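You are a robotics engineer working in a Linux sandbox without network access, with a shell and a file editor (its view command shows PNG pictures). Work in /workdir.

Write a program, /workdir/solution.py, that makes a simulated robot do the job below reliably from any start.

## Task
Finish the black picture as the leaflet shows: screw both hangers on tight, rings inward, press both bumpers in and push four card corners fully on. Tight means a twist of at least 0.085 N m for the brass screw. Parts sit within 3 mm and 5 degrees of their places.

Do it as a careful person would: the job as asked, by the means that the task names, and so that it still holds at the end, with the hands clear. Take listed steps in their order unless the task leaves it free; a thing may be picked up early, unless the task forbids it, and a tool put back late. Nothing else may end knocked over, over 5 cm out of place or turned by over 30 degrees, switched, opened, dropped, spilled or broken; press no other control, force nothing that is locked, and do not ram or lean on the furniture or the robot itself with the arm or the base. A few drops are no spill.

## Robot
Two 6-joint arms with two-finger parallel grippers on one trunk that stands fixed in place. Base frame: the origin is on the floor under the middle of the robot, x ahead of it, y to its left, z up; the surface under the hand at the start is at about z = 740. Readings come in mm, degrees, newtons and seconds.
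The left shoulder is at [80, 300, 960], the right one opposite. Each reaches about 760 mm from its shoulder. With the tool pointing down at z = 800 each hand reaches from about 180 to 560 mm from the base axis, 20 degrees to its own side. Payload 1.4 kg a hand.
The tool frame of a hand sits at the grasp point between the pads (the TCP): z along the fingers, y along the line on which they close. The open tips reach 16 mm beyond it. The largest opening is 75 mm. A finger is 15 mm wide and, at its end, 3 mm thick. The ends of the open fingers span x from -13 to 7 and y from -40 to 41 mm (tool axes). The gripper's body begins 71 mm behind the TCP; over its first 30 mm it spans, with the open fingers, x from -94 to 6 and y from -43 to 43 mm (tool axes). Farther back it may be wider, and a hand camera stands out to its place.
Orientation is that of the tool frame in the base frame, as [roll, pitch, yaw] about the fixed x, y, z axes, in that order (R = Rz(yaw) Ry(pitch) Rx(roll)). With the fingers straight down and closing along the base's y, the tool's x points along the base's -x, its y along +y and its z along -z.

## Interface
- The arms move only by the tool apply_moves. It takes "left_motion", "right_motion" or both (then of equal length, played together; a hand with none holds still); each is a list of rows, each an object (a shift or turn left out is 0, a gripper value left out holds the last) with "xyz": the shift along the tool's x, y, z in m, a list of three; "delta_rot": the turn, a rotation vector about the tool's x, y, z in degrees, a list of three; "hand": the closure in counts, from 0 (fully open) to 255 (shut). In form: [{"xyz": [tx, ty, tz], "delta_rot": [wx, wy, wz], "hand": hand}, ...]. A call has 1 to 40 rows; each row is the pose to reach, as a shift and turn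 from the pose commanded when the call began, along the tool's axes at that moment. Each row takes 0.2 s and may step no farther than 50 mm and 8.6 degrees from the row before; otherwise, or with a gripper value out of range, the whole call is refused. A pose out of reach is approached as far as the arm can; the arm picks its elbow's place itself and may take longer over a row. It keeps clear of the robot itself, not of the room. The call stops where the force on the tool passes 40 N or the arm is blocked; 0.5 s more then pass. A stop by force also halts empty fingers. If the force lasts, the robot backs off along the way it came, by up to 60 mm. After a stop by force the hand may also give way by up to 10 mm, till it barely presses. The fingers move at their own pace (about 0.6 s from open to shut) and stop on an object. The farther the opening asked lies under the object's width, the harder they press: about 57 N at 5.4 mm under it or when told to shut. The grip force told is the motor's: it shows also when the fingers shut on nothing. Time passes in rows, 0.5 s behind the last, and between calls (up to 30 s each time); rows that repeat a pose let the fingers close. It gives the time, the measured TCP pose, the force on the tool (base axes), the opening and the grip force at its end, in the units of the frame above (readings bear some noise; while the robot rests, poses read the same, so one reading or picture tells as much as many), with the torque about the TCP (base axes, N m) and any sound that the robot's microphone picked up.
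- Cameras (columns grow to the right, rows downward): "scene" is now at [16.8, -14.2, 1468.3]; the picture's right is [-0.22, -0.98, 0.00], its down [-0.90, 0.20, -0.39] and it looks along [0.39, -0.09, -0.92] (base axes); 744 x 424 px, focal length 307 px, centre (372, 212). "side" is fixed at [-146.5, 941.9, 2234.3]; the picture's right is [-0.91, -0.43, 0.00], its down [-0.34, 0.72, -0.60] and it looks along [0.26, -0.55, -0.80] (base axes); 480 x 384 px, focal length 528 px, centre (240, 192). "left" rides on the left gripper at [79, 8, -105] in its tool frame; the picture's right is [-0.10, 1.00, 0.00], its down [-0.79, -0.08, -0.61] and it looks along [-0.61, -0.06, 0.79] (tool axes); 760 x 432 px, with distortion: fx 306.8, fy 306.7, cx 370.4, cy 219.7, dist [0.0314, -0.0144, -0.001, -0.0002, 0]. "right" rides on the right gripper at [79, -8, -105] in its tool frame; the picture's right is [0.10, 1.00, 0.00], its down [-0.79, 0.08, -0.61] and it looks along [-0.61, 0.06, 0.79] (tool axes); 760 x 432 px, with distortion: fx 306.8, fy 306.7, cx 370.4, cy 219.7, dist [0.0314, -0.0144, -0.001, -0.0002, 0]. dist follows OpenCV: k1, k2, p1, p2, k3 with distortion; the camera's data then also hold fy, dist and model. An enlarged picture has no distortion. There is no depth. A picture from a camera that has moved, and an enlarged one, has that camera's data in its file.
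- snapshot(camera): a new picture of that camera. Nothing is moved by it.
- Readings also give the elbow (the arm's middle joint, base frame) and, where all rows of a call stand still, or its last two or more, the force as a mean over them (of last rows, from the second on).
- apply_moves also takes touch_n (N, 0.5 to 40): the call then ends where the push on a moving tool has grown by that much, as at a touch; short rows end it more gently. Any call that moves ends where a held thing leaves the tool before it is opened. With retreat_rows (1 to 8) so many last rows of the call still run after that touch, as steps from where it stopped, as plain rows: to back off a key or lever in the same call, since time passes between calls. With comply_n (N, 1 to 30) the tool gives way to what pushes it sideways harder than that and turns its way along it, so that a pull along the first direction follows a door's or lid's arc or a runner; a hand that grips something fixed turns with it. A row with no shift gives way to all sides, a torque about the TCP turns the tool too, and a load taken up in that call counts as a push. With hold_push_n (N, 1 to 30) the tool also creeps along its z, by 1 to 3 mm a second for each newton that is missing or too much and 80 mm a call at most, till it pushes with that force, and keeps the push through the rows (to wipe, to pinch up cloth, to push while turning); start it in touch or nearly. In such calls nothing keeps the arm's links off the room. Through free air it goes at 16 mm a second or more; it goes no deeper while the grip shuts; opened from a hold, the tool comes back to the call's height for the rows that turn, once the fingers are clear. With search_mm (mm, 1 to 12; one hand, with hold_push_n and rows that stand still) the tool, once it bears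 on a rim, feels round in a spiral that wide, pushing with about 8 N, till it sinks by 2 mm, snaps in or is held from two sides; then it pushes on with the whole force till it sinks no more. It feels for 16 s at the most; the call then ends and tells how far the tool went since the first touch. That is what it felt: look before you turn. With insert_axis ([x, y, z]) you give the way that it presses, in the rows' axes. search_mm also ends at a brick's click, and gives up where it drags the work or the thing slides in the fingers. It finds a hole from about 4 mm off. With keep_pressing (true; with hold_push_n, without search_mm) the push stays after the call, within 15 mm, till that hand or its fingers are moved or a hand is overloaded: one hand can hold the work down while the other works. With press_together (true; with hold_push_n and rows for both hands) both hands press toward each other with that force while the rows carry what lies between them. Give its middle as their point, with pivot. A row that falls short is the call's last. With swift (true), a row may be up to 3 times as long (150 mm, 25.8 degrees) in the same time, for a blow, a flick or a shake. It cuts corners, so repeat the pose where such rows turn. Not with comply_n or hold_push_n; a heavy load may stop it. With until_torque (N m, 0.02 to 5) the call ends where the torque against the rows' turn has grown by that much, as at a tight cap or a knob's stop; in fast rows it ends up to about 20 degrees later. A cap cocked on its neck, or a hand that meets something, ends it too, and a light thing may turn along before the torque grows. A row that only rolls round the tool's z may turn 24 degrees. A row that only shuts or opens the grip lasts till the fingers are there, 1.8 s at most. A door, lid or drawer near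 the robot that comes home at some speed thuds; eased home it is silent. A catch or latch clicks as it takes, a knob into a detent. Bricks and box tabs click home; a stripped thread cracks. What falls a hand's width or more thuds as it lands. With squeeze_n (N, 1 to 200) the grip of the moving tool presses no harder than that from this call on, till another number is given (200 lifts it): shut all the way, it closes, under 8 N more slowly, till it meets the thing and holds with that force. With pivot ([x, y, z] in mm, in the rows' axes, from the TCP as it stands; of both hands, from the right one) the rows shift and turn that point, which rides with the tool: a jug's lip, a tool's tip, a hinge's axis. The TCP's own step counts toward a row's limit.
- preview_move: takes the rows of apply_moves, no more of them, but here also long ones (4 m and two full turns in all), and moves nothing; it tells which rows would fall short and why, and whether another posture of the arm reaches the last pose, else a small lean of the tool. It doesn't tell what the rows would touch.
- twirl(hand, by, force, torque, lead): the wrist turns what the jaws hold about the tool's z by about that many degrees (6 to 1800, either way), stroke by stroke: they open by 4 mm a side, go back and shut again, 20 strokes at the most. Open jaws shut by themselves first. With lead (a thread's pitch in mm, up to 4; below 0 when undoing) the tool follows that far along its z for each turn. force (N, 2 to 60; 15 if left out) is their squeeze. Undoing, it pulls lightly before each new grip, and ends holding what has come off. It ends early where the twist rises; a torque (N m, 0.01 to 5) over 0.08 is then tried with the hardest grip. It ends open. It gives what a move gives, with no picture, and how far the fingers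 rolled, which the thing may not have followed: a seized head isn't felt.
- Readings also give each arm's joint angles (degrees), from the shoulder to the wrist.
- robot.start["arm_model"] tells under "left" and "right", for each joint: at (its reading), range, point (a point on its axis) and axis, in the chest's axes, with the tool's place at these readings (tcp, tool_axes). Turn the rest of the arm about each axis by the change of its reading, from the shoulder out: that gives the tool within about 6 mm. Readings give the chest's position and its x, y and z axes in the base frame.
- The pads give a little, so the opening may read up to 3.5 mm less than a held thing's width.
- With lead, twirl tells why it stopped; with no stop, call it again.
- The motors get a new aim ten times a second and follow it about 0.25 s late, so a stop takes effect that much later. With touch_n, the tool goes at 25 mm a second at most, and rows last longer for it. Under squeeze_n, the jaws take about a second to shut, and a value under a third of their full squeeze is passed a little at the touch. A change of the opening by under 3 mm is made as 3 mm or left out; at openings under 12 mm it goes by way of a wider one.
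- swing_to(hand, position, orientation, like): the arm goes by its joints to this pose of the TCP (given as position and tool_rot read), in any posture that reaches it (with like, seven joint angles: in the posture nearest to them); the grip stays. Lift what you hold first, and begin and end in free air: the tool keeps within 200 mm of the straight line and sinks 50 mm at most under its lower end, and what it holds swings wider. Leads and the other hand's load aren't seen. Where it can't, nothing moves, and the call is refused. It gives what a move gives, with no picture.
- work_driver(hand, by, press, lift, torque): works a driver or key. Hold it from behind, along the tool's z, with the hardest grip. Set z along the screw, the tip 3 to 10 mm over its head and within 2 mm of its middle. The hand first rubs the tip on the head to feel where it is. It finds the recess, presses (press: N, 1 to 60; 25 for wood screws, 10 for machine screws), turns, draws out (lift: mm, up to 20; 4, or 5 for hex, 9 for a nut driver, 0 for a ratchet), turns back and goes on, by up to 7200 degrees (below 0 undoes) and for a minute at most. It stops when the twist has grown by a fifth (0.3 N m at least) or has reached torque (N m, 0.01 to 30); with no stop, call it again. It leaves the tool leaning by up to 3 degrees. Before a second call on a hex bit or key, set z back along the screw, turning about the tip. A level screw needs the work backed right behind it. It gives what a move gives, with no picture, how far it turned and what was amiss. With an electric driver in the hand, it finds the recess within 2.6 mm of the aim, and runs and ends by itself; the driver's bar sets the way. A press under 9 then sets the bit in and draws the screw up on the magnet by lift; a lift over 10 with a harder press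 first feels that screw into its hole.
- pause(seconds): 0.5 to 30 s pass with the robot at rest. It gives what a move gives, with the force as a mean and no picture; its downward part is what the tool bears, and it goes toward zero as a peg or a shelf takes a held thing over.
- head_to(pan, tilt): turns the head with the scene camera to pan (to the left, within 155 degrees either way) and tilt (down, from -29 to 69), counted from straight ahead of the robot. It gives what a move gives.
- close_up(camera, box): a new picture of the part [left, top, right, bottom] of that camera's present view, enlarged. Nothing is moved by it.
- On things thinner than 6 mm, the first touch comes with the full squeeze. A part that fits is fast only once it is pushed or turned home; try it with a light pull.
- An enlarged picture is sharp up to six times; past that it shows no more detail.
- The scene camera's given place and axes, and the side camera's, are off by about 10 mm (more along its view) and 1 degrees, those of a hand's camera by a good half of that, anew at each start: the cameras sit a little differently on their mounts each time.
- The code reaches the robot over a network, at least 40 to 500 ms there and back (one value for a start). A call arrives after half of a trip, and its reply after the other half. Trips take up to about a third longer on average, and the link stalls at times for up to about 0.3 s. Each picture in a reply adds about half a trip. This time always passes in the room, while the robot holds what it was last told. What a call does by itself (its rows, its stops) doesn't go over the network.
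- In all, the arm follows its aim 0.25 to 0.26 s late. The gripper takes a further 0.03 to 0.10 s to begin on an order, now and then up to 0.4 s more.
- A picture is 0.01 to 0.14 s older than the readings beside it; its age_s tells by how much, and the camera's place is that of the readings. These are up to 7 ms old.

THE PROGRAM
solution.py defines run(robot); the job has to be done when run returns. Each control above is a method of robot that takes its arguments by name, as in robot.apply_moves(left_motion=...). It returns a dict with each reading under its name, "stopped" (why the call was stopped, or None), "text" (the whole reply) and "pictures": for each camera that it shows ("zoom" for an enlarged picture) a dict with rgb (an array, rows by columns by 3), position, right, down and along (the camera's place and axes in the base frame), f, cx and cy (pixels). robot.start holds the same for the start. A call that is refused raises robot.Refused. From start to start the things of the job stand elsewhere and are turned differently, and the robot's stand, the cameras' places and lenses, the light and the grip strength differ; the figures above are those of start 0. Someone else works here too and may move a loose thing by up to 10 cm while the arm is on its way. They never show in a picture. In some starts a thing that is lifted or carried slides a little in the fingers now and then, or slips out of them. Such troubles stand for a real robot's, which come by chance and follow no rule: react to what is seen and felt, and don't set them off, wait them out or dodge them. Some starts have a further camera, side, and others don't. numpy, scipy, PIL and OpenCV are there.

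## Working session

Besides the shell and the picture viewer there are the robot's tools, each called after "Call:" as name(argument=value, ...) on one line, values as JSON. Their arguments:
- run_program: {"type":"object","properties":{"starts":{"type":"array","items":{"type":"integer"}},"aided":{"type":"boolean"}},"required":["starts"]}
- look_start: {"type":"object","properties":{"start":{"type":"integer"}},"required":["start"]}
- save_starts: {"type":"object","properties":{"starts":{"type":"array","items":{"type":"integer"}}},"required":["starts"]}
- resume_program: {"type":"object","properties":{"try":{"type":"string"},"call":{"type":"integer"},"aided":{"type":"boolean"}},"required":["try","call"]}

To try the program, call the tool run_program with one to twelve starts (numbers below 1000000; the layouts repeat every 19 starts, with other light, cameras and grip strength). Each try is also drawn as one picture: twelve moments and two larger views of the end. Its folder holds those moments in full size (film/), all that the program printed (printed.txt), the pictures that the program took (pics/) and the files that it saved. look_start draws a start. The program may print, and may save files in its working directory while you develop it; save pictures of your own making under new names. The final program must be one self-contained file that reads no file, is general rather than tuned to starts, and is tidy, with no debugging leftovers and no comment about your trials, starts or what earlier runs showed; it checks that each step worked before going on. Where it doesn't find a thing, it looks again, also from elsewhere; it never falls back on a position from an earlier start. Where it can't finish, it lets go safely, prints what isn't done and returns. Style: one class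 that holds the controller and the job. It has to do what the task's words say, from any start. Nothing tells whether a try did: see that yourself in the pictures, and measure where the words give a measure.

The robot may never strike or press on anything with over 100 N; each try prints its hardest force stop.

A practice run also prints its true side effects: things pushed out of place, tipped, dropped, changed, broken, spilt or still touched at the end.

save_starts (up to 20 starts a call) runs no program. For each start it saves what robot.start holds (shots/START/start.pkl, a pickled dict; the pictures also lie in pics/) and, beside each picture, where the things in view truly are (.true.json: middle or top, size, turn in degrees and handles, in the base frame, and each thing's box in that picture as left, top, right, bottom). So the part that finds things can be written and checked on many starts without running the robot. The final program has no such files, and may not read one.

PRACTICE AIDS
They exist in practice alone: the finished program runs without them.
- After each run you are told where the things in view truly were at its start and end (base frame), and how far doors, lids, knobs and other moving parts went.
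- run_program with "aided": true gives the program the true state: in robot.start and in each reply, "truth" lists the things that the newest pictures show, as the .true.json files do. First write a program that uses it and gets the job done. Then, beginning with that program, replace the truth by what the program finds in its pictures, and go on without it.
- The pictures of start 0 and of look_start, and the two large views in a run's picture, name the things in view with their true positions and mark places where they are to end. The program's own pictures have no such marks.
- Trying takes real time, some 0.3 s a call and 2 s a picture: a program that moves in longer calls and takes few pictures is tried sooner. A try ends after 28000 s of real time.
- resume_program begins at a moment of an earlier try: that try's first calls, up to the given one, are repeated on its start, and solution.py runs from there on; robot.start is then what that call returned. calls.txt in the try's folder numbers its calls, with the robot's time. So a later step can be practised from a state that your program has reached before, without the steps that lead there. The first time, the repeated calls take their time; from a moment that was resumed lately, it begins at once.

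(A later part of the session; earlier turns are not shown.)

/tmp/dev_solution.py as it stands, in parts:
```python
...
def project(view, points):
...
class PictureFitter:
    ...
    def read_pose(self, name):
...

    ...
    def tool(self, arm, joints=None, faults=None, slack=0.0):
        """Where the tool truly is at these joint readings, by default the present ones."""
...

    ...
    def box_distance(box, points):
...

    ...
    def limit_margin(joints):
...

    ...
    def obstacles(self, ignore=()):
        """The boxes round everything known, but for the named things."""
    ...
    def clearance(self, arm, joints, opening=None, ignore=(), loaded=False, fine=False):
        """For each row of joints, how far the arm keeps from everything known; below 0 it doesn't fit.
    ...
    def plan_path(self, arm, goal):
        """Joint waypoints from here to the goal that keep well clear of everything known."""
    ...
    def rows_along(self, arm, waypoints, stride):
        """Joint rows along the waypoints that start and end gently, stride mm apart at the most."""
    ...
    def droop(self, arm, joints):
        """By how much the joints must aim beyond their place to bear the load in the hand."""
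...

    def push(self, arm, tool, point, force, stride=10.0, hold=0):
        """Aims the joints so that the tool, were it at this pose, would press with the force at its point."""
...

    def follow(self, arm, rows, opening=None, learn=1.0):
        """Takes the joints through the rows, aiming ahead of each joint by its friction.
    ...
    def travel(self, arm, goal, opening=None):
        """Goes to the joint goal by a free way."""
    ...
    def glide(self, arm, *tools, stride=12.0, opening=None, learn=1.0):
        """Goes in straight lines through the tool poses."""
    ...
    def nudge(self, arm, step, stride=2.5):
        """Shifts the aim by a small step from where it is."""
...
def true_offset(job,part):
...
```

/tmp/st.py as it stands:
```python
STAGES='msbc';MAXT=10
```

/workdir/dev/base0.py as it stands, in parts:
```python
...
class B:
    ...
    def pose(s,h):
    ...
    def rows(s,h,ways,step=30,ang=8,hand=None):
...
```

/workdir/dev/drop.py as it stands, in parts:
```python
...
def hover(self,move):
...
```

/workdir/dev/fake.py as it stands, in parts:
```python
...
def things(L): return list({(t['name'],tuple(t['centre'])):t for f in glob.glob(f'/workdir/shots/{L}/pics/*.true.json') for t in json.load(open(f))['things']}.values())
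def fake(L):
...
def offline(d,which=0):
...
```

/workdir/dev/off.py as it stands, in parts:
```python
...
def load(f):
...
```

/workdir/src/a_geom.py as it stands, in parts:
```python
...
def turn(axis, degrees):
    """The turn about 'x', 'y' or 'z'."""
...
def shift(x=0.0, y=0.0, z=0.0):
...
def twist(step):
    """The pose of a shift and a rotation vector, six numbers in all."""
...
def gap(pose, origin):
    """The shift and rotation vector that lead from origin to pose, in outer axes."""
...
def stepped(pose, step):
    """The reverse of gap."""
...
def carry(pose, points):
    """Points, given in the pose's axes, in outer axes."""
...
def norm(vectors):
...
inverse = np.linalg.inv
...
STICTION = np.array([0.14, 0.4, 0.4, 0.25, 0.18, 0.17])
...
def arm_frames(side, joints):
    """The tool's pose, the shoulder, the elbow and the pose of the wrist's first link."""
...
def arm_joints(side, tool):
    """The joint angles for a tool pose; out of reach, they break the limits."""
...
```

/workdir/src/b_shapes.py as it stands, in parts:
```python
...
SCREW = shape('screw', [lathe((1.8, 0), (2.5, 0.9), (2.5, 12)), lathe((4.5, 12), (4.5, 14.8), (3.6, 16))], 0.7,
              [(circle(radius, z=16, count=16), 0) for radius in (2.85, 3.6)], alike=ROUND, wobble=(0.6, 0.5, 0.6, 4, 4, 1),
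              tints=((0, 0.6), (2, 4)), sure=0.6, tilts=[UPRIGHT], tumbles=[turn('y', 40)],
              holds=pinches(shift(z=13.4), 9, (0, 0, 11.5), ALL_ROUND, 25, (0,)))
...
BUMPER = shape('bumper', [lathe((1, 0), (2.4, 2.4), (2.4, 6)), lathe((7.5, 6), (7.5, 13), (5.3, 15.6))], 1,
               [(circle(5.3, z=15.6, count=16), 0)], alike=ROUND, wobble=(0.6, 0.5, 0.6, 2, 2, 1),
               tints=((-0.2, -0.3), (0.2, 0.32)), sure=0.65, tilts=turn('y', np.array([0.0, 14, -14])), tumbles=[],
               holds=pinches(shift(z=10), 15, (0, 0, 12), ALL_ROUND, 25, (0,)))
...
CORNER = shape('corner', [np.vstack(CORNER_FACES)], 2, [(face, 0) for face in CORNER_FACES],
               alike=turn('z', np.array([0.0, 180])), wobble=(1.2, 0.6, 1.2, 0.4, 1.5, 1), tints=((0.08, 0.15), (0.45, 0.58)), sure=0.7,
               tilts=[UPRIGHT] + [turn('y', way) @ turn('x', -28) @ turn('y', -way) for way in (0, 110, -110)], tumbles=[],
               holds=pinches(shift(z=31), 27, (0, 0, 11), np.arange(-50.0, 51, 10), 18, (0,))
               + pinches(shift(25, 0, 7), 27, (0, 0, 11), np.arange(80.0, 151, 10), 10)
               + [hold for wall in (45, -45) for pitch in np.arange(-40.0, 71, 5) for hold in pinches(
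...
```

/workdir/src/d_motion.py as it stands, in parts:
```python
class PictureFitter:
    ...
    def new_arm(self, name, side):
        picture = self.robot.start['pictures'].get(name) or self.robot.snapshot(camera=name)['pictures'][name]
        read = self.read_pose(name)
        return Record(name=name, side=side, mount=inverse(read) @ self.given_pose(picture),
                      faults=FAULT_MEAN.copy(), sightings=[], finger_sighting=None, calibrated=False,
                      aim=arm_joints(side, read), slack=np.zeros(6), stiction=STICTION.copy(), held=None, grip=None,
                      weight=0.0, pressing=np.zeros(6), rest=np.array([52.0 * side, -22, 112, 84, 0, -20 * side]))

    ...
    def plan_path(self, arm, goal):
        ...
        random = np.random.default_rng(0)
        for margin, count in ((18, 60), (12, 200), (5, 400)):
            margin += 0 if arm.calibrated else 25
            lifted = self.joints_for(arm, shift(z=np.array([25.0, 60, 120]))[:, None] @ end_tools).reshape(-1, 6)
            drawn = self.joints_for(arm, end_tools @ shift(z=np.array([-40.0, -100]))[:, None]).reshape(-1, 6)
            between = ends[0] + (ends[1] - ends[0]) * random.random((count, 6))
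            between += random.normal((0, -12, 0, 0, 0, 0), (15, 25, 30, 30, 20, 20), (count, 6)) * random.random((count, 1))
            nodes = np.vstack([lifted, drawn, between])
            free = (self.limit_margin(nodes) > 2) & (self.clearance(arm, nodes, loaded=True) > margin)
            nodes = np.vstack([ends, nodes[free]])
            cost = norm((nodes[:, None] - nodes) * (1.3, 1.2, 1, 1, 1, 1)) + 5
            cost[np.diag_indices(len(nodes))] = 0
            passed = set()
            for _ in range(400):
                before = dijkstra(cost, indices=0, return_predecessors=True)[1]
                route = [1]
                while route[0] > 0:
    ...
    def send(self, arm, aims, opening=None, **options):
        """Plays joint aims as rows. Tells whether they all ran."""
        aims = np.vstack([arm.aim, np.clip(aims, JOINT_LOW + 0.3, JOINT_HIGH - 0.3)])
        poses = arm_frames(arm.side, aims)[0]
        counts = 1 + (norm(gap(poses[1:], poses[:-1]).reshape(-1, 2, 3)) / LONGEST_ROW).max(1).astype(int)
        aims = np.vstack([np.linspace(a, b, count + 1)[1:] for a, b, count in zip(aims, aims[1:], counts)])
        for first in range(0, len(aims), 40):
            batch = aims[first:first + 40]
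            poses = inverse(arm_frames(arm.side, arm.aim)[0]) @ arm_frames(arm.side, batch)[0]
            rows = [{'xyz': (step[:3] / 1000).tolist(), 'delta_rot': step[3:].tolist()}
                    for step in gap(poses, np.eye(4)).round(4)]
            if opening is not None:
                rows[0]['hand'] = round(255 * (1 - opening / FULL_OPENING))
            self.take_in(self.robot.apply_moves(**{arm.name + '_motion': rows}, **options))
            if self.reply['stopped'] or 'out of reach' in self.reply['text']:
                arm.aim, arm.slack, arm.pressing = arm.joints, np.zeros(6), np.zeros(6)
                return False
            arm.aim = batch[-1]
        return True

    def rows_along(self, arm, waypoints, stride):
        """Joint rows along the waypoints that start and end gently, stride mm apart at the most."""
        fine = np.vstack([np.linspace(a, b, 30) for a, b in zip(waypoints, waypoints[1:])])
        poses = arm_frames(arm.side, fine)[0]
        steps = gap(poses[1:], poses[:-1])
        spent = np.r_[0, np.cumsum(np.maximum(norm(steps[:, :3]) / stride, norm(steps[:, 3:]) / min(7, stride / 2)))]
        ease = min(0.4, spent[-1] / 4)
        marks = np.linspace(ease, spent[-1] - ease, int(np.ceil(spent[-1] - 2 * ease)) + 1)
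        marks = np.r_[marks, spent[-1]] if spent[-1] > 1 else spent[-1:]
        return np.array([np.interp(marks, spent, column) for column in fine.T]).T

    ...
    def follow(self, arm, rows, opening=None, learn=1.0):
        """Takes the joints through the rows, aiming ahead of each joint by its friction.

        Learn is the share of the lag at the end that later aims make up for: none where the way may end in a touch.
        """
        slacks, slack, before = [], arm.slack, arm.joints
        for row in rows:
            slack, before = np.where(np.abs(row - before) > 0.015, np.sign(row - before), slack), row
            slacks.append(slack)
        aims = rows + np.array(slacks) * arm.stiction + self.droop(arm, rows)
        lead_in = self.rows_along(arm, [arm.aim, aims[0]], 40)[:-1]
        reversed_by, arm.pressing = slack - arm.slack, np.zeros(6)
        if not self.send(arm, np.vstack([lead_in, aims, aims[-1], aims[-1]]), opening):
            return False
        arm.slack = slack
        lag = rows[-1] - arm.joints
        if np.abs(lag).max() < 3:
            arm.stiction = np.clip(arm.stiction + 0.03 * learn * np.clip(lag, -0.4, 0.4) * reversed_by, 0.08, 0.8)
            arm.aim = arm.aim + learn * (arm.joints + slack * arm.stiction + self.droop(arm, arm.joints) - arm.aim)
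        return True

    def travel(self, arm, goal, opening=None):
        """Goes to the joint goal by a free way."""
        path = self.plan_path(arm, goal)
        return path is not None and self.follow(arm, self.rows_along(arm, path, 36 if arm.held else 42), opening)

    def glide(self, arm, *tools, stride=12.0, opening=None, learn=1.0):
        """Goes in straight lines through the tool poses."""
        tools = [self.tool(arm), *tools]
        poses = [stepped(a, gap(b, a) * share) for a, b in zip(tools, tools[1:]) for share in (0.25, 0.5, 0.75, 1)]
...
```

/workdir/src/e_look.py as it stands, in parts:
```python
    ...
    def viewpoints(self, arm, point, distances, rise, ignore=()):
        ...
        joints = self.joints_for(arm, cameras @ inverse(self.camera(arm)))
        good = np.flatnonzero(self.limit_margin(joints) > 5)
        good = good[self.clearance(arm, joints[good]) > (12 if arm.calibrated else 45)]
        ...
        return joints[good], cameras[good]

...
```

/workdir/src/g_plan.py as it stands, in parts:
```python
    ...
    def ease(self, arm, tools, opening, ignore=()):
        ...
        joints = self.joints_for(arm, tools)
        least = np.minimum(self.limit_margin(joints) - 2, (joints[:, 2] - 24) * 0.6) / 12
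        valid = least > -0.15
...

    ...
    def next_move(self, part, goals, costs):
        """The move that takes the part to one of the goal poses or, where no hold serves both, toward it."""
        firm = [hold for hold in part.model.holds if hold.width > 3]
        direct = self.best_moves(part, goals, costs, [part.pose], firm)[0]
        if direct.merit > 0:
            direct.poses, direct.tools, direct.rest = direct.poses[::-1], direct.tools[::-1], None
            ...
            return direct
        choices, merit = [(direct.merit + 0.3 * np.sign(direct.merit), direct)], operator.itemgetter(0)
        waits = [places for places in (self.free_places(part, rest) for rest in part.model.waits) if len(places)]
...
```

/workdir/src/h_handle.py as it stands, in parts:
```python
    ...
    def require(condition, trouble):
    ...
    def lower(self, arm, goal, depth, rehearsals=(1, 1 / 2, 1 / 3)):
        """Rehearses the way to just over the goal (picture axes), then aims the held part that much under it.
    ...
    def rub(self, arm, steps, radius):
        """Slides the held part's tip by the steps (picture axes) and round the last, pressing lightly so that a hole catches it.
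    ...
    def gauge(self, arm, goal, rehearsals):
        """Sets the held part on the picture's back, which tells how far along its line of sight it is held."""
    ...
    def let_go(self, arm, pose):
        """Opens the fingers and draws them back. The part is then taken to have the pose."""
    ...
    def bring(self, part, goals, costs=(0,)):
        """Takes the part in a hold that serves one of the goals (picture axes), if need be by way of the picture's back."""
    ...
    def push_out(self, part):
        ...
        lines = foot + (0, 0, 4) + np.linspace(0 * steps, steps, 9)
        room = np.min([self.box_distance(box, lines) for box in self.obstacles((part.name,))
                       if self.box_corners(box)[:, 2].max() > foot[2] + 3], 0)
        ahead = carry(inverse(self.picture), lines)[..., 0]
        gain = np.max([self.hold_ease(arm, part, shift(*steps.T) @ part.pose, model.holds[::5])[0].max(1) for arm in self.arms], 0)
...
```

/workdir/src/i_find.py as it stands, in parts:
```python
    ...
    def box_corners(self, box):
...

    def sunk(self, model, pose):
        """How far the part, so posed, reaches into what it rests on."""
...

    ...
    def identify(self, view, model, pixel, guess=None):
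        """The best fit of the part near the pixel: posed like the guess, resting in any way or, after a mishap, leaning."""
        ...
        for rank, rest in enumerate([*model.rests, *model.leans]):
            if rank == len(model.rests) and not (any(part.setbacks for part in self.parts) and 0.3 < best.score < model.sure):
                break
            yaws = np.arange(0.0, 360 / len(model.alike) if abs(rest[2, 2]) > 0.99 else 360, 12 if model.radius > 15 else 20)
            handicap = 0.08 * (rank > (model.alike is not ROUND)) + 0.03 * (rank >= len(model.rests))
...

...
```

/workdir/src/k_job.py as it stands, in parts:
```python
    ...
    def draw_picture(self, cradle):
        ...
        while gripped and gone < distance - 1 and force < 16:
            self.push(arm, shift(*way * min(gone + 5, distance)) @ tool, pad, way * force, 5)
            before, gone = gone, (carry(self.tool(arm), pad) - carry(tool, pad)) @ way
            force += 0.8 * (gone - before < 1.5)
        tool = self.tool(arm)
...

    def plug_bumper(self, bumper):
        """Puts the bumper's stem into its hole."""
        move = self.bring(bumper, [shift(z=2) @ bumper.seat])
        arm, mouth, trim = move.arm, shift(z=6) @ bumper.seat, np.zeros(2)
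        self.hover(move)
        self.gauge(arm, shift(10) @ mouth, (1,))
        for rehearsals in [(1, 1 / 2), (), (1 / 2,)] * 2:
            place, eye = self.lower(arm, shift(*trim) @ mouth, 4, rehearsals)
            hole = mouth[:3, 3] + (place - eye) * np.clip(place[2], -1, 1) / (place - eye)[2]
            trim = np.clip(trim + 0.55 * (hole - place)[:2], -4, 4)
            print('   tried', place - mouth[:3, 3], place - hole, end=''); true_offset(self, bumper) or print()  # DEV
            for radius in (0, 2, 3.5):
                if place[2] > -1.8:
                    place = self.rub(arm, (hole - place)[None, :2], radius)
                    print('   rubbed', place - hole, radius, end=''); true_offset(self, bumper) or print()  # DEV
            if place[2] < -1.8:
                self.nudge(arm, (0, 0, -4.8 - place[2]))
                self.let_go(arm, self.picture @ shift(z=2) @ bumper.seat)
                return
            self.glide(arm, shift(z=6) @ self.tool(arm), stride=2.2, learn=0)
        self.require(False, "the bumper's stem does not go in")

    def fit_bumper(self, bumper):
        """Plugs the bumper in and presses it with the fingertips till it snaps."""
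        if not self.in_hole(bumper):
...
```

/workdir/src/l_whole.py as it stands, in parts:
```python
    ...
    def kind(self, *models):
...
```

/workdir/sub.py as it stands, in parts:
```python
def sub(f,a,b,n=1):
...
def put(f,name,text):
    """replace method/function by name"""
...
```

```bash
cd /workdir && cp -r src /tmp/src_055 && grep -n "JOINT_LOW" src/a_geom.py; cat > /tmp/e.py <<'E'
exec(open('/workdir/sub.py').read())
# the commanded pose is kept, and what was learned about the lag lasts till the next travel
sub('d',"aim=arm_joints(side, read), slack","order=read, aim=arm_joints(side, read), slack")
sub('d',"""stiction=STICTION.copy(), held=None, grip=None,
                      weight=0.0,""","""stiction=STICTION.copy(), held=None,
                      grip=None, weight=0.0,""")
sub('d',"""                arm.aim, arm.slack, arm.pressing = arm.joints, np.zeros(6), np.zeros(6)
                return False
            arm.aim = batch[-1]
""","""                arm.order, arm.aim, arm.slack, arm.pressing = self.read_pose(arm.name), arm.joints, np.zeros(6), np.zeros(6)
                return False
            arm.order, arm.aim = arm.order @ poses[-1], batch[-1]
""")
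sub('d','''    def rows_along(self, arm, waypoints, stride):
        """Joint rows along the waypoints that start and end gently, stride mm apart at the most."""
''','''    def rows_along(self, arm, waypoints, stride, wary=False):
        """Joint rows along the waypoints that start and end gently, stride mm apart at the most; if wary, less near things."""
''')
sub('d',"""        spent = np.r_[0, np.cumsum(np.maximum(norm(steps[:, :3]) / stride, norm(steps[:, 3:]) / min(7, stride / 2)))]
""","""        stride = np.clip(self.clearance(arm, fine[1:], loaded=True), 17, stride) if wary else stride
        spent = np.r_[0, np.cumsum(np.maximum(norm(steps[:, :3]) / stride, norm(steps[:, 3:]) / np.minimum(7, stride / 2)))]
""")
put('d','travel','''    def travel(self, arm, goal, opening=None):
        """Goes to the joint goal by a free way. The lag that was learned at the last place is forgotten."""
        path, aim = self.plan_path(arm, goal), arm_joints(arm.side, arm.order)
        if path is None:
            return False
        arm.aim = aim if np.abs(aim - arm.aim).max() < 10 else arm.aim
        return self.follow(arm, self.rows_along(arm, path, 36 if arm.held else 42, wary=True), opening)
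''')
sub('d',"free = (self.limit_margin(nodes) > 2) & (self","free = (self.limit_margin(nodes) > 2) & (nodes[:, 2] > BENT_ELBOW) & (self")
sub('e',"good = np.flatnonzero(self.limit_margin(joints) > 5)","good = np.flatnonzero((self.limit_margin(joints) > 5) & (joints[:, 2] > BENT_ELBOW))")
sub('g',"(joints[:, 2] - 24) * 0.6","(joints[:, 2] - BENT_ELBOW) * 0.6")
sub('g',"""        firm = [hold for hold in part.model.holds if hold.width > 3]
""","""        firm = [hold for hold in part.model.holds if hold.width > 3
                and (part.model is CORNER or (goals[0] @ inverse(hold.grip) @ self.arms[0].mount)[2, 2] < -0.17)]
""")
sub('g',"direct.merit + 0.3 * np.sign(direct.merit)","direct.merit + min(direct.merit, 0.3)")
E
python3 /tmp/e.py; grep -n "STICTION\|STIFFNESS" src/a_geom.py; grep -n "def arm_joints" -A32 src/a_geom.py; grep -h ">>" runs/05*/out.txt | grep -v heard | sed 's/#[0-9]*//' | cut -c1-260 | sort | uniq -c | sort -rn | head
```

```text
94:JOINT_LOW = np.array([-148.0, -88, 20, -88, -88, -118])
96:STICTION = np.array([0.14, 0.4, 0.4, 0.25, 0.18, 0.17])
97:STIFFNESS = np.array([1.4, 1.4, 1.4, 0.175, 0.175, 0.175])  # N m a degree
120:def arm_joints(side, tool):
121-    """The joint angles for a tool pose; out of reach, they break the limits."""
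122-    hub = carry(tool, -WRIST_TO_TCP) - np.multiply(SHOULDER, (1, side, 1))
123-    swing = np.degrees(np.arctan2(hub[..., 1], hub[..., 0]))
124-    local = turn('z', -swing) @ tool @ DOWN
125-    total = np.arctan2(local[..., 0, 2], local[..., 2, 2])
126-    lean = -np.arcsin(np.clip(local[..., 1, 2], -1, 1))
127-    roll = np.arctan2(local[..., 1, 0], local[..., 1, 1])
128-    out = np.hypot(hub[..., 0], hub[..., 1]) - SHOULDER_OUT + WRIST * np.sin(total)
129-    up = hub[..., 2] + WRIST * np.cos(total)
130-    bend = np.arccos(np.clip((out**2 + up**2 - UPPER_ARM**2 - FOREARM**2) / (2 * UPPER_ARM * FOREARM), -1, 1))
131-    lift = np.arctan2(out, up) - np.arctan2(FOREARM * np.sin(bend), UPPER_ARM + FOREARM * np.cos(bend))
132-    lift, bend, total, lean, roll = np.degrees([lift, bend + np.radians(FOREARM_BEND), total, lean, roll])
133-    return np.stack([swing, lift, bend, wrap(total + 180 - lift - bend), lean, roll], -1)
134-
135-
136-def gravity_torques(side, joints):
137-    """What the arm's own weight loads on joints 2 to 5, in N m."""
138-    tool, shoulder, elbow, wrist = arm_frames(side, joints)
139-    knuckle, hub = wrist[..., :3, 3], carry(tool, -WRIST_TO_TCP)
140-    weights = [(14.4, (shoulder + elbow) / 2), (9.6, (elbow + knuckle) / 2), (4.6, knuckle),
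141-               (3.9, carry(wrist, [40, 0, -WRIST])), (7.4, carry(tool, [-35, 0, -90]))]
142-    torques = []
143-    for first, pivot, column in ((0, shoulder, 1), (1, elbow, 1), (2, knuckle, 1), (3, hub, 0)):
144-        moment = sum(weight * (point - pivot) for weight, point in weights[first:]) / 1000
145-        torques.append(moment[..., 0] * wrist[..., 1, column] - moment[..., 1] * wrist[..., 0, column])
146-    return np.stack(torques, -1)
147-
148-
149-def force_torques(side, joints, point, force):
150-    """The joint torques, in N m, of a force (base axes) at a point of the tool."""
151-    points = carry(arm_frames(side, joints[..., None, :] + np.vstack([np.zeros(6), 0.1 * np.eye(6)]))[0], point)
152-    return (points[..., 1:, :] - points[..., :1, :]) @ force / np.radians(0.1) / 1000
      3    >>  stopped in row 17 (right hand): the arm was blocked; the commanded pose is now the measured one
      3    >>  stopped in row 10 (right hand): the arm was blocked; the commanded pose is now the measured one
      2    >>  stopped in row 1 (left hand): the held thing left the tool; the commanded pose is now the measured one
      1    >>  stopped in row 7 (right hand): the arm was blocked; the commanded pose is now the measured one
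      1    >>  stopped in row 3 (left hand): the held thing left the tool; the commanded pose is now the measured one
      1    >>  stopped in row 23 (right hand): the held thing left the tool; the commanded pose is now the measured one
      1    >>  stopped in row 16 (right hand): the arm was blocked; the commanded pose is now the measured one
      1    >>  left hand out of reach, approached as far as the arm can: row 1 (row 1: the arm can't take that pose from this posture; short by 6.0 mm and 2.0 degrees)
```

```bash
cd /workdir && grep -H ">>" runs/05*/out.txt | grep -v heard | cut -c1-150; python3 dev/drift.py 053_start141 20 34; python3 dev/drift.py 053_start137 152 158
```

```text
runs/052_start116/out.txt:   >> #360 stopped in row 7 (right hand): the arm was blocked; the commanded pose is now the measured one
runs/052_start116/out.txt:   >> #362 stopped in row 10 (right hand): the arm was blocked; the commanded pose is now the measured one
runs/052_start117/out.txt:   >> #60 stopped in row 1 (left hand): the held thing left the tool; the commanded pose is now the measured one
runs/052_start117/out.txt:   >> #433 stopped in row 10 (right hand): the arm was blocked; the commanded pose is now the measured one
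runs/052_start117/out.txt:   >> #434 stopped in row 17 (right hand): the arm was blocked; the commanded pose is now the measured one
runs/052_start117/out.txt:   >> #435 stopped in row 17 (right hand): the arm was blocked; the commanded pose is now the measured one
runs/052_start117/out.txt:   >> #436 stopped in row 17 (right hand): the arm was blocked; the commanded pose is now the measured one
runs/052_start117/out.txt:   >> #466 stopped in row 10 (right hand): the arm was blocked; the commanded pose is now the measured one
runs/052_start117/out.txt:   >> #467 stopped in row 16 (right hand): the arm was blocked; the commanded pose is now the measured one
runs/053_start137/out.txt:   >> #62 stopped in row 1 (left hand): the held thing left the tool; the commanded pose is now the measured one
runs/053_start137/out.txt:   >> #156 stopped in row 23 (right hand): the held thing left the tool; the commanded pose is now the measured one
runs/053_start141/out.txt:   >> #27 left hand out of reach, approached as far as the arm can: row 1 (row 1: the arm can't take that pose from this pos
runs/055_start142/out.txt:   >> #62 stopped in row 3 (left hand): the held thing left the tool; the commanded pose is now the measured one
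21 1 travel 7 [-52.  22. 104.  18.   4.  41.] lag [ 0.2 -0.7 -1.2 -0.1 -0.4 -0. ] true [ 0.1 -0.5 -1.  -0.2 -0.1  0.1] D [-1.3  0.3 -3.1  0.4  0.2  0. ]
23 1 travel 20 [-33.  49.  52.  58. -30. -88.] lag [ 0.2 -0.7  3.3 -1.1  0.3 -0.3] true [ 0.2  0.   0.3 -0.1 -0.3 -0.1] D [ 4.7 -4.9  9.6 -1.2 -0.6 -0.1]
25 1 travel 6 [-44.  68.  18.  76. -14. -81.] lag [-0.3 -4.5  7.4 -4.4  0.6  0.3] true [-0.2  0.5 -4.5  1.3  0.1  0.3] D [ 4.6 -4.9 10.7 -1.2 -0.6 -0.1]
27 1 travel 13 [-44.  69.  14.  78. -14. -80.] lag [-12.6 -12.6  23.9 -15.2  30.7  65.4] true [-12.4 -11.1  18.9 -13.1  30.5  65.2] D [ 4.5 -4.7 10.3 -1.2 -0.6 -0.1]
28 1 travel 15 [-34.  39.  74.  46. -29. -10.] lag [ 0.2 -0.1 -2.   0.8  0.1  0. ] true [ 0.2 -0.1 -2.   0.8  0.1  0. ] D [0. 0. 0. 0. 0. 0.]
30 1 travel 20 [ 53. -23. 113.  84.  -2. -21.] lag [-0.7  0.4 -0.8  0.7  1.8  0.4] true [-0.9  0.1 -0.8  0.6  0.8  0.9] D [ 3.5 -2.4  0.3 -0.4 -1.1  0.1]
31 -1 travel 25 [ 37.  34.  76.  69. -29.  82.] lag [ 0.5  0.5 -0.  -0.2 -0.6  0.1] true [ 0.2  0.2  0.1 -0.3 -0.3  0.4] D [ 0.3 -0.8  0.8  0.3  0.1  0. ]
34 -1 travel 10 [ 7. 11. 96. 60. 10. 93.] lag [-0.3 -0.4  0.4 -0.5  0.5  0. ] true [-0.3 -0.3  0.2 -0.1  0.3  0.3] D [-0.4 -0.4  0.2 -0.3  0.2  0.3]
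153 -1 pinch 2 [ -2.  45.  98.  41. -14.  79.] lag [-0.1  0.3  0.1 -0.2  0.2  0.1] true [ 0.1 -0.1 -0.  -0.   0.6 -0.2] D [ 1.7  2.6  2.5  0.3 -0.4 -0.1]
154 -1 glide 6 [ -2.  41.  97.  45. -14.  78.] lag [ 0.1 -0.4 -0.4  0.5  0.2 -0.3] true [ 0.3 -0.8 -0.5  0.7  0.5 -0.6] D [ 1.4  2.4  2.5  0.3 -0.4 -0.1]
156 -1 travel 29 [  5.  36.  77.  57.   6. -67.] lag [ -2.    7.8  -3.9   4.6  12.1 -23.5] true [ -1.9   7.5  -4.4   5.1  12.3 -23.7] D [ 1.5  1.4  5.1  0.3 -0.4 -0.1]
157 -1 put_back 2 [  5.  36.  77.  57.   6. -67.] lag [-0.  -0.  -0.   0.  -0.  -0.1] true [-0.  -0.  -0.   0.  -0.  -0.1] D [0. 0. 0. 0. 0. 0.]
158 -1 travel 15 [-52. -22. 112.  84.   0.  20.] lag [-0.  -0.1 -0.   0.2 -0.3  0.2] true [-0.  -0.1 -0.   0.2 -0.3  0.2] D [ 0.  0.  0. -0. -0.  0.]
```

```bash
cd /workdir && sed -i 's/^STICTION = /BENT_ELBOW = 24.0  # a straighter arm follows its aim poorly\nSTICTION = /' src/a_geom.py && cat > /tmp/t.py <<'E'
exec(open('dev/fake.py').read())
import collections
S=collections.defaultdict(list)
for d in sorted(glob.glob('runs/05[345]_*')):
    M=pickle.load(open(d+'/moves.pkl','rb'));prev={}
    for m in M:
        s=m['side'];FK=lambda j:arm_frames(s,j)[0]
        if s in prev and not np.allclose(m['a0'],prev[s]['j1']):
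            g=gap(FK(m['a0']),FK(prev[s]['aims'][-1]))
            if norm(g)>1e-3: S[prev[s]['by']].append((norm(g[:3]),d[5:],prev[s]['call'],g.round(1)))
        prev[s]=m
for k,v in S.items():
    print(k,len(v),np.percentile([x[0] for x in v],(50,90,99)).round(1))
    for x in sorted(v,key=lambda x:-x[0])[:14]: print('    ',x[1:])
E
python3 /tmp/t.py
```

```text
travel 1711 [2.2 4.3 7.1]
     ('055_start142', 202, array([ 3.9,  1.2, 16.7,  0.7, -2.8,  0.2]))
     ('055_start142', 196, array([ -4.4,  -1.7, -15.2,  -0.3,   2.4,  -0.3]))
     ('053_start141', 21, array([ -6.1,   5.2, -11.9,   1.5,   0.8,   0.1]))
     ('055_start142', 177, array([ 0.7,  0.8, 13. , -0.1,  0.2, -0.1]))
     ('053_start141', 28, array([-6.4,  2.7, -8.7,  0.4,  1.1, -0.1]))
     ('054_start156', 582, array([ 3.3, -2.7, 10. , -0.3, -1.1, -0.1]))
     ('054_start156', 691, array([ 2.9,  3.4,  9.5,  1.2, -0.7, -0.5]))
     ('055_start142', 175, array([ 9.7, -0.3, -2.8,  0.2, -2.1,  0. ]))
     ('055_start165', 722, array([-6.7, -4.8, -2.2, -0.3,  0.5, -0.2]))
     ('054_start144', 683, array([ 4.9,  1.2,  6.5,  0.3, -0. ,  0.1]))
     ('053_start137', 22, array([ 2.6, -1.8,  7.3, -0.4, -0.9, -0.2]))
     ('055_start138', 20, array([-3.2, -7. ,  2.1, -0.7,  0.2, -0.4]))
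     ('055_start149', 28, array([-4.5,  6. ,  2.2,  0.8,  0.1,  0.1]))
     ('055_start148', 386, array([ 1.7, -6.8, -2.9,  0.3, -0.5, -1. ]))
glide 1927 [1.7 3.3 5.5]
     ('054_start156', 645, array([ 24.2, -11.2, -43.9,  -4. ,  -8.7,  -0. ]))
     ('055_start142', 75, array([ 0.2, -1.2, 13.8, -0.1, -0.1, -0.6]))
     ('055_start142', 106, array([ -2. ,   0.4, -11.8,   0.3,   0.7,  -0.2]))
     ('055_start142', 700, array([ 1.9,  1.1, 11.5,  0. , -1.2, -0.1]))
     ('053_start140', 632, array([-8.3,  2.1, -7.5,  0.6,  1.8,  0.3]))
     ('055_start134', 447, array([ 5.2, -4.3,  6.5, -1. , -1.1,  0.1]))
     ('053_start140', 105, array([ 2.3, -1.9,  8. , -0.6, -1. ,  0.1]))
     ('054_start156', 585, array([-1.9,  2.3, -8. ,  0.1,  0.6, -0.1]))
     ('055_start149', 845, array([-7.8, -0. , -0.1, -0.1,  0.7,  0.5]))
     ('054_start156', 252, array([-1.3,  0.5,  6.8, -0.8,  0.2,  0.4]))
     ('055_start142', 633, array([-2.5, -1.2, -5.8, -0.1,  1. ,  0. ]))
     ('054_start156', 445, array([-1.3, -0.4, -5.9,  0.3,  0.4, -0.5]))
     ('053_start141', 394, array([-2. ,  0.6, -5.6,  0.2, -0. ,  0.2]))
     ('055_start149', 711, array([-5.7, -0.8, -1.6,  0.1,  0.7, -0.2]))
```

```bash
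cd /workdir && cat > /tmp/e.py <<'E'
exec(open('/workdir/sub.py').read())
sub('d',"""        lag = rows[-1] - arm.joints
        if np.abs(lag).max() < 3:
            arm.stiction = np.clip(arm.stiction + 0.03 * learn * np.clip(lag, -0.4, 0.4) * reversed_by, 0.08, 0.8)
            arm.aim = arm.aim + learn * (arm.joints + slack * arm.stiction + self.droop(arm, arm.joints) - arm.aim)
""","""        lag = rows[-1] - arm.joints
        learn *= 7 / max(7, norm(gap(*arm_frames(arm.side, np.array([rows[-1], arm.joints]))[0]) * (1, 1, 1, 3, 3, 3)))
        arm.stiction = np.clip(arm.stiction + 0.03 * learn * np.clip(lag, -0.4, 0.4) * reversed_by, 0.08, 0.8)
        arm.aim = arm.aim + learn * (arm.joints + slack * arm.stiction + self.droop(arm, arm.joints) - arm.aim)
""")
# leaning only beside a step
sub('i','''    def sunk(self, model, pose):''','''    def elbow_room(self, points, level, ignore):
        """How far the points are from all that rises above the level, but for the named things."""
        return np.min([self.box_distance(box, points) for box in self.obstacles(ignore)
                       if self.box_corners(box)[:, 2].max() > level + 3], 0)

    def sunk(self, model, pose):''')
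sub('h',"""        room = np.min([self.box_distance(box, lines) for box in self.obstacles((part.name,))
                       if self.box_corners(box)[:, 2].max() > foot[2] + 3], 0)
""","""        room = self.elbow_room(lines, foot[2], (part.name,))
""")
sub('i',"""            if rank == len(model.rests) and not (any(part.setbacks for part in self.parts) and 0.3 < best.score < model.sure):
                break
""","""            if rank == len(model.rests):
                alike = [part.name for part in self.kind(model)]
                places = [place for place in places if any(part.setbacks for part in self.parts) and 0.3 < best.score < model.sure
                          and self.elbow_room(place[:3, 3], place[2, 3], alike) < model.radius + 5]
""")
sub('k',"""            self.push(arm, shift(*way * min(gone + 5, distance)) @ tool, pad, way * force, 5)
            before, gone = gone, (carry(self.tool(arm), pad) - carry(tool, pad)) @ way
""","""            gripped = self.push(arm, shift(*way * min(gone + 5, distance)) @ tool, pad, way * force, 5)
            before, gone = gone, min((carry(self.tool(arm), pad) - carry(tool, pad)) @ way, np.inf if gripped else gone + 8)
""")
put('k','plug_bumper','''    def plug_bumper(self, bumper):
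        """Puts the bumper's stem into its hole: aslant where it is cocked in the fingers, so that they keep off the picture."""
        move = self.bring(bumper, [shift(z=2) @ bumper.seat])
        arm, trim = move.arm, np.zeros(2)
        self.hover(move)
        cocked, across = np.degrees(np.arcsin(arm.grip[1, 2])), (inverse(self.picture) @ self.tool(arm))[:3, 1]
        mouth = stepped(shift(z=6) @ bumper.seat, np.r_[0, 0, 0, np.cross((0, 0, 1), across) * (cocked - np.clip(cocked, -8, 8))])
        self.gauge(arm, shift(10) @ mouth, (1,))
        for rehearsals, depth in zip([(1, 1 / 2), (), (1 / 2,)] * 2, (1.8, 1.8, 1.8, 0.9, 0.9, 0.9)):
            place, eye = self.lower(arm, shift(*trim) @ mouth, 4, rehearsals)
            hole = mouth[:3, 3] + (place - eye) * np.clip(place[2], -1, 1) / (place - eye)[2]
            trim = np.clip(trim + 0.55 * (hole - place)[:2], -4, 4)
            print('   tried', place - mouth[:3, 3], place - hole, end=''); true_offset(self, bumper) or print()  # DEV
            for radius in (0, 2, 3.5):
                if place[2] > -1.8:
                    place = self.rub(arm, (hole - place)[None, :2], radius)
                    print('   rubbed', place - hole, radius, end=''); true_offset(self, bumper) or print()  # DEV
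            if place[2] < -1.8 or place[2] < -depth and norm(place[:2] - mouth[:2, 3]) < 1.5:
                self.nudge(arm, (0, 0, -4.8 - place[2]))
                self.let_go(arm, self.picture @ shift(z=2) @ bumper.seat)
                return
            self.glide(arm, shift(z=6) @ self.tool(arm), stride=2.2, learn=0)
        self.require(False, "the bumper's stem does not go in")
''')
E
python3 /tmp/e.py; sed -n 1,92p src/a_geom.py | grep -n "def stepped" -A8;  sed -n 1,92p src/a_geom.py | grep -n "def gap" -A8; cat mk.sh final.sh dev/full.py dev/drop.py
```

```text
55:def stepped(pose, step):
56-    """The reverse of gap."""
57-    return shift(*pose[:3, 3]) @ twist(step) @ shift(*-pose[:3, 3]) @ pose
58-
59-
60-def carry(pose, points):
61-    """Points, given in the pose's axes, in outer axes."""
62-    points = np.asarray(points, float)
63-    if points.ndim == 1:
49:def gap(pose, origin):
50-    """The shift and rotation vector that lead from origin to pose, in outer axes."""
51-    rotation = Rotation.from_matrix(pose[..., :3, :3] @ origin[..., :3, :3].swapaxes(-1, -2))
52-    return np.concatenate([pose[..., :3, 3] - origin[..., :3, 3], rotation.as_rotvec(degrees=True)], -1)
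53-
54-
55-def stepped(pose, step):
56-    """The reverse of gap."""
57-    return shift(*pose[:3, 3]) @ twist(step) @ shift(*-pose[:3, 3]) @ pose
#!/bin/bash
cd /workdir; cat src/[a-y]_*.py dev/hook.py "$@" > solution.py; python3 -m py_compile solution.py; date
#!/bin/bash
cd /workdir; cat src/*.py | grep -v '# DEV$' > solution.py; python3 -m py_compile solution.py; python3 -m pyflakes solution.py 2>/dev/null; wc -l solution.py; date
STAGES='msbc';MAXT=8
def skipped(job,step,part): return {'mount_hanger':'m','tighten':'s','fit_bumper':'b','fit_corner':'c'}[step.__name__] not in STAGES
def trouble_seen(job):
    print('TROUBLE');checkpoint(job);job.troubles=getattr(job,'troubles',0)+1
    if job.troubles>=MAXT: raise KeyError('too many troubles')
def experiment(robot):
    job=PictureFitter(robot)
    try: job.run()
    finally:
        checkpoint(job)
        for p in job.parts: print('FINAL',p.name,None if p.pose is None else job.offset(p),p.setbacks);true_offset(job,p)
_hover=PictureFitter.hover
def hover(self,move):
    arm=move.arm
    if arm.held.name in DROPS and move.rest is None:
        share=DROPS.pop(arm.held.name);a=self.tool(arm);b=move.tools[1]
        t=shift(*((b-a)[:2,3]*share),0)@a;t[2,3]=880
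        print('INJECT drop',arm.held.name,t[:3,3])
        try: self.approach(arm,[t,shift(z=20)@t])
        except RuntimeError: pass
        self.set_jaws(arm,45);self.set_jaws(arm,0,20)
        self.require(False,'injected drop')
    return _hover(self,move)
PictureFitter.hover=hover
DROPS={}
_prep=PictureFitter.prepare
def prepare(self):
    r=np.random.default_rng(int(self.robot.start['pictures']['scene']['rgb'].sum()));DROPS[str(r.choice(['left screw','right screw','left bumper','right bumper','upper left corner','lower right corner']))]=r.uniform(0.05,0.8);print('DROPS',DROPS);_prep(self)
PictureFitter.prepare=prepare
def skipped(job,step,part): return part.setbacks>=4
_att=PictureFitter.attempt
PictureFitter.attempt=lambda self,step,part,tries=4:_att(self,step,part,tries)
```

```bash
cd /workdir && cat > dev/t_move.py <<'E'
exec(open('dev/fake.py').read())
class Toy:
    n=0;clock=0
    def __init__(s,job):
        s.P={a.name:arm_frames(a.side,a.joints)[0] for a in job.arms};s.rows=0
        for a in job.arms: a.order=s.P[a.name];a.aim=a.joints
    def apply_moves(s,**k):
        r=dict(stopped=None,text='')
        for n in s.P:
            if n+'_motion' in k:
                w=k[n+'_motion'][-1];s.rows+=len(k[n+'_motion']);s.P[n]=s.P[n]@twist(np.r_[np.array(w['xyz'])*1000,w['delta_rot']])
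            r.update({n+'_position':s.P[n][:3,3],n+'_tool_rot':Rotation.from_matrix(s.P[n][:3,:3]).as_euler('xyz',degrees=True),n+'_grip_width':40,n+'_contact_force':[0,0,0]})
        return r
if __name__=='__main__':
    job,get=offline('055_start142',165)
    for i in (59,60,61,62,63,70):
        v=get(i);f=job.identify(v,SCREW,project(v,np.array([541,-328,755.])));print(i,round(f.score,2),f.pose[:3,2:].T.ravel() if f.score else '')
    for a in job.arms: a.joints=a.rest
    job.robot=Toy(job);a=job.arms[0]
    for g in ([9,66,43,78,-23,67],[8,71,32,76,-27,22],[15,67,45,73,-24,66],[1.3,70,28.4,82.7,-8,53],a.rest):
        t=time.time();job.robot.rows=0;print(job.travel(a,np.array(g,float)),job.robot.rows,a.joints,round(time.time()-t,1))
    job,get=offline('055_start149',0)
    for a in job.arms: a.joints=a.rest
    p=[p for p in job.parts if p.name=='left bumper'][0];p.relays=0
    for yaw in (0,90,180,270):
        p.pose=shift(*p.pose[:2,3],751)@turn('z',yaw)@BUMPER.rests[1];P=p.pose
        for k in range(4):
            m=job.next_move(p,job.picture@np.array([shift(z=2)@p.seat]),(0,));print(yaw,m.merit>0 and (m.arm.name,m.hold.pitch,round(m.merit,2),m.rest is not None))
            if m.merit<=0 or m.rest is None: break
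            p.pose=m.rest
        p.pose=P
E
python3 dev/t_move.py; python3 dev/names.py; echo "STAGES='msbc';MAXT=14" > /tmp/st.py; ./mk.sh dev/full.py /tmp/st.py
```

```text
59 0.57 [  -0.69   -0.7     0.18  542.45 -322.22  753.04]
60 0.35 [   0.01   -0.      1.    536.27 -332.8   750.74]
61 0.42 [  -0.71   -0.68    0.17  553.25 -322.76  753.14]
62 0.01 [  -0.77    0.61    0.17  540.87 -336.89  753.04]
63 0.48 [  -0.      0.01   -1.    535.36 -332.52  766.73]
70 0.43 [  -0.5    -0.85    0.17  544.94 -323.26  753.11]
True 26 [  9.12  66.32  42.75  78.24 -23.2   67.14] 0.2
True 11 [  7.88  71.32  31.77  75.77 -27.2   21.87] 0.0
True 11 [ 15.11  66.68  45.23  72.79 -23.8   66.12] 0.0
True 10 [ 1.19 70.3  28.18 82.49 -7.81 52.89] 0.1
True 28 [-52.1  -22.28 112.2   83.79   0.19  19.89] 0.3
0 ('right', np.float64(-75.0), np.float64(0.35), True)
0 ('right', np.float64(0.0), np.float64(1.18), False)
90 ('left', np.float64(55.0), np.float64(0.98), True)
90 ('right', np.float64(0.0), np.float64(1.18), False)
180 ('right', np.float64(110.0), np.float64(0.58), True)
180 ('left', np.float64(55.0), np.float64(1.02), True)
180 ('right', np.float64(0.0), np.float64(1.18), False)
270 ('right', np.float64(60.0), np.float64(0.53), True)
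270 ('left', np.float64(0.0), np.float64(1.18), False)
unused globals ['true_parts', 'resume', 'draw', 'worth', 'run', 'report']
unused local draw {'crop', 'n'}
unused local skipped {'job', 'part'}
unused local skipped {'step', 'job'}
unused local camera {'self'}
unused local spheres {'self'}
unused local rows_along {'self'}
unused local holding {'self'}
unused local box_corners {'self'}
['PictureFitter', 'Spy']
self missing set() unused {'leaflet', '__init__', 'run', '__getattr__'}
longest 258 ["print('   track', gap(fit.pose, self.picture), round(fit.score, 2) * (tilt < 0.5", "print('   board', round(fit.score, 2), round(fit.seen, 2), fit.pose[2, 3].round(", "print('   see', part.name, gap(fit.pose, pose), round(fit.score, 2), round(fit.s", "print('   picture', gap(fit.pose, self.picture), round(fit.score, 2), round(fit.", "print('   held', gap(fit.pose, grip), round(firm.score, 2), 'SLID' * (fit is not", "print('   first', part.name, gap(fit.pose, part.pose) if fit.score else '', roun", "print('   again', round(error, 2))  # DEV", "print('   pinch', round(error, 2), self.robot.n - n, 'w', arm.opening, gap(arm.g", "print('   swoop', gap(self.tool(arm) @ arm.grip, tool @ arm.grip)[:3], '#', self", "print('   tug', round(rise, 2), round(fit.score, 2), 'read', round((self.tool(ar", "print('   gauge', place - goal[:3, 3])  # DEV", "print('move', part.name, arm.name, move.hold.width, move.hold.pitch, round(move.", "print('shove', part.name, arm.name, steps[way[index]], lean[index], lift[index],", "print('   spot', model.name, fit.pose[:3, 3], fit.pose[2, 2].round(2), round(fit", "print('   examine', place, [(fit.model.name, fit.pose[2, 2].round(2), round(fit.", "print('   driver', gap(fit.pose, seen), round(fit.score, 2), 'v', view.index, ho", "print('   tip', across @ error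 * (0.25, lengthwise), 'sight', sight, round(area)", "print('   over' if learn else 'set', miss, 'trim', trim, '#', self.robot.n); lea", "print('   OFFSET', part.name, self.offset(part), end=''); true_offset(self, part", "print('draw', arm.name, move.hold.pitch, round(move.merit, 2), round(reach, 2), ", "print('   slid', error, '#', self.robot.n)  # DEV", "print('   tried', miss, 'aim', aim, 'trim', trim, end=''); true_offset(self, scr", "print('   rubbed', miss, radius, end=''); true_offset(self, screw) or print()  #", "print('square', hanger.name, arm.name, move.hold.width, move.hold.pitch, round(m", "print('   tried', place - mouth[:3, 3], place - hole, end=''); true_offset(self,", "print('   rubbed', place - hole, radius, end=''); true_offset(self, bumper) or p", "print('press', bumper.name, arm.name, yaw[index], pitch[index], '#', self.robot.", "print('   SEAT', corner.name, np.round([level.score, drooping.score, lip.score, ", "print('push', corner.name, arm.name, yaw[index], lean[index], pitch[index], 'cou", "print('   review', part.name, gap(fit.pose, pose), round(fit.score, 2), round(fi", "print('STEP', step.__name__, part.name, '#', self.robot.n, self.robot.clock)  # ", "print(f'{part.name}: {trouble}')", "print(f'Nothing is done: {trouble}.')", "print('The picture is finished.')", "print('Not done:', ', '.join(undone))", "if 'stops so far' not in l and not l.startswith(('left_', 'right_', 'clock', 'ch", "pickle.dump(state(job), open(f'state_{job.robot.n}.pkl', 'wb')); print(f'== chec", "if any(n in t['name'] for n in names): print('   truth', t['name'], t['centre'],", "except Exception: traceback.print_exc(file=sys.stdout); print('EXC', file=out)", "print('wall', time.time() - t0, 'cpu', time.process_time(), 'views', len(VIEWS))", "print(arm.name,'faults',arm.faults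,'stiction',arm.stiction)", "for s in arm.sightings: print('   ',s.joints,gap(job.tool(arm,s.joints,None,s.sl", "if arm.finger_sighting: print('   fingers',gap(job.camera(arm)@arm.finger_sighti", "if any(n in t['name'] for n in names) and norm(t['centre'][:2]-F[:2])<190: print", "t=min(T,key=lambda t:norm(carry(inverse(F),t['centre'])-goal));print('      TRUE", "if F is not None and any(n in t['name'] for n in names) and norm(t['centre'][:2]", "print('  ',tag,'err',gap(job.tool(arm)@shift(*pt),T@shift(*pt)),'F',arm.force,'w", "print('TROUBLE');checkpoint(job);job.troubles=getattr(job,'troubles',0)+1", "for p in job.parts: print('FINAL',p.name,None if p.pose is None else job.offset(", "print('INJECT drop',arm.held.name,t[:3,3])", "r=np.random.default_rng(int(self.robot.start['pictures']['scene']['rgb'].sum()))"]
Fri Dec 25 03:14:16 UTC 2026
```

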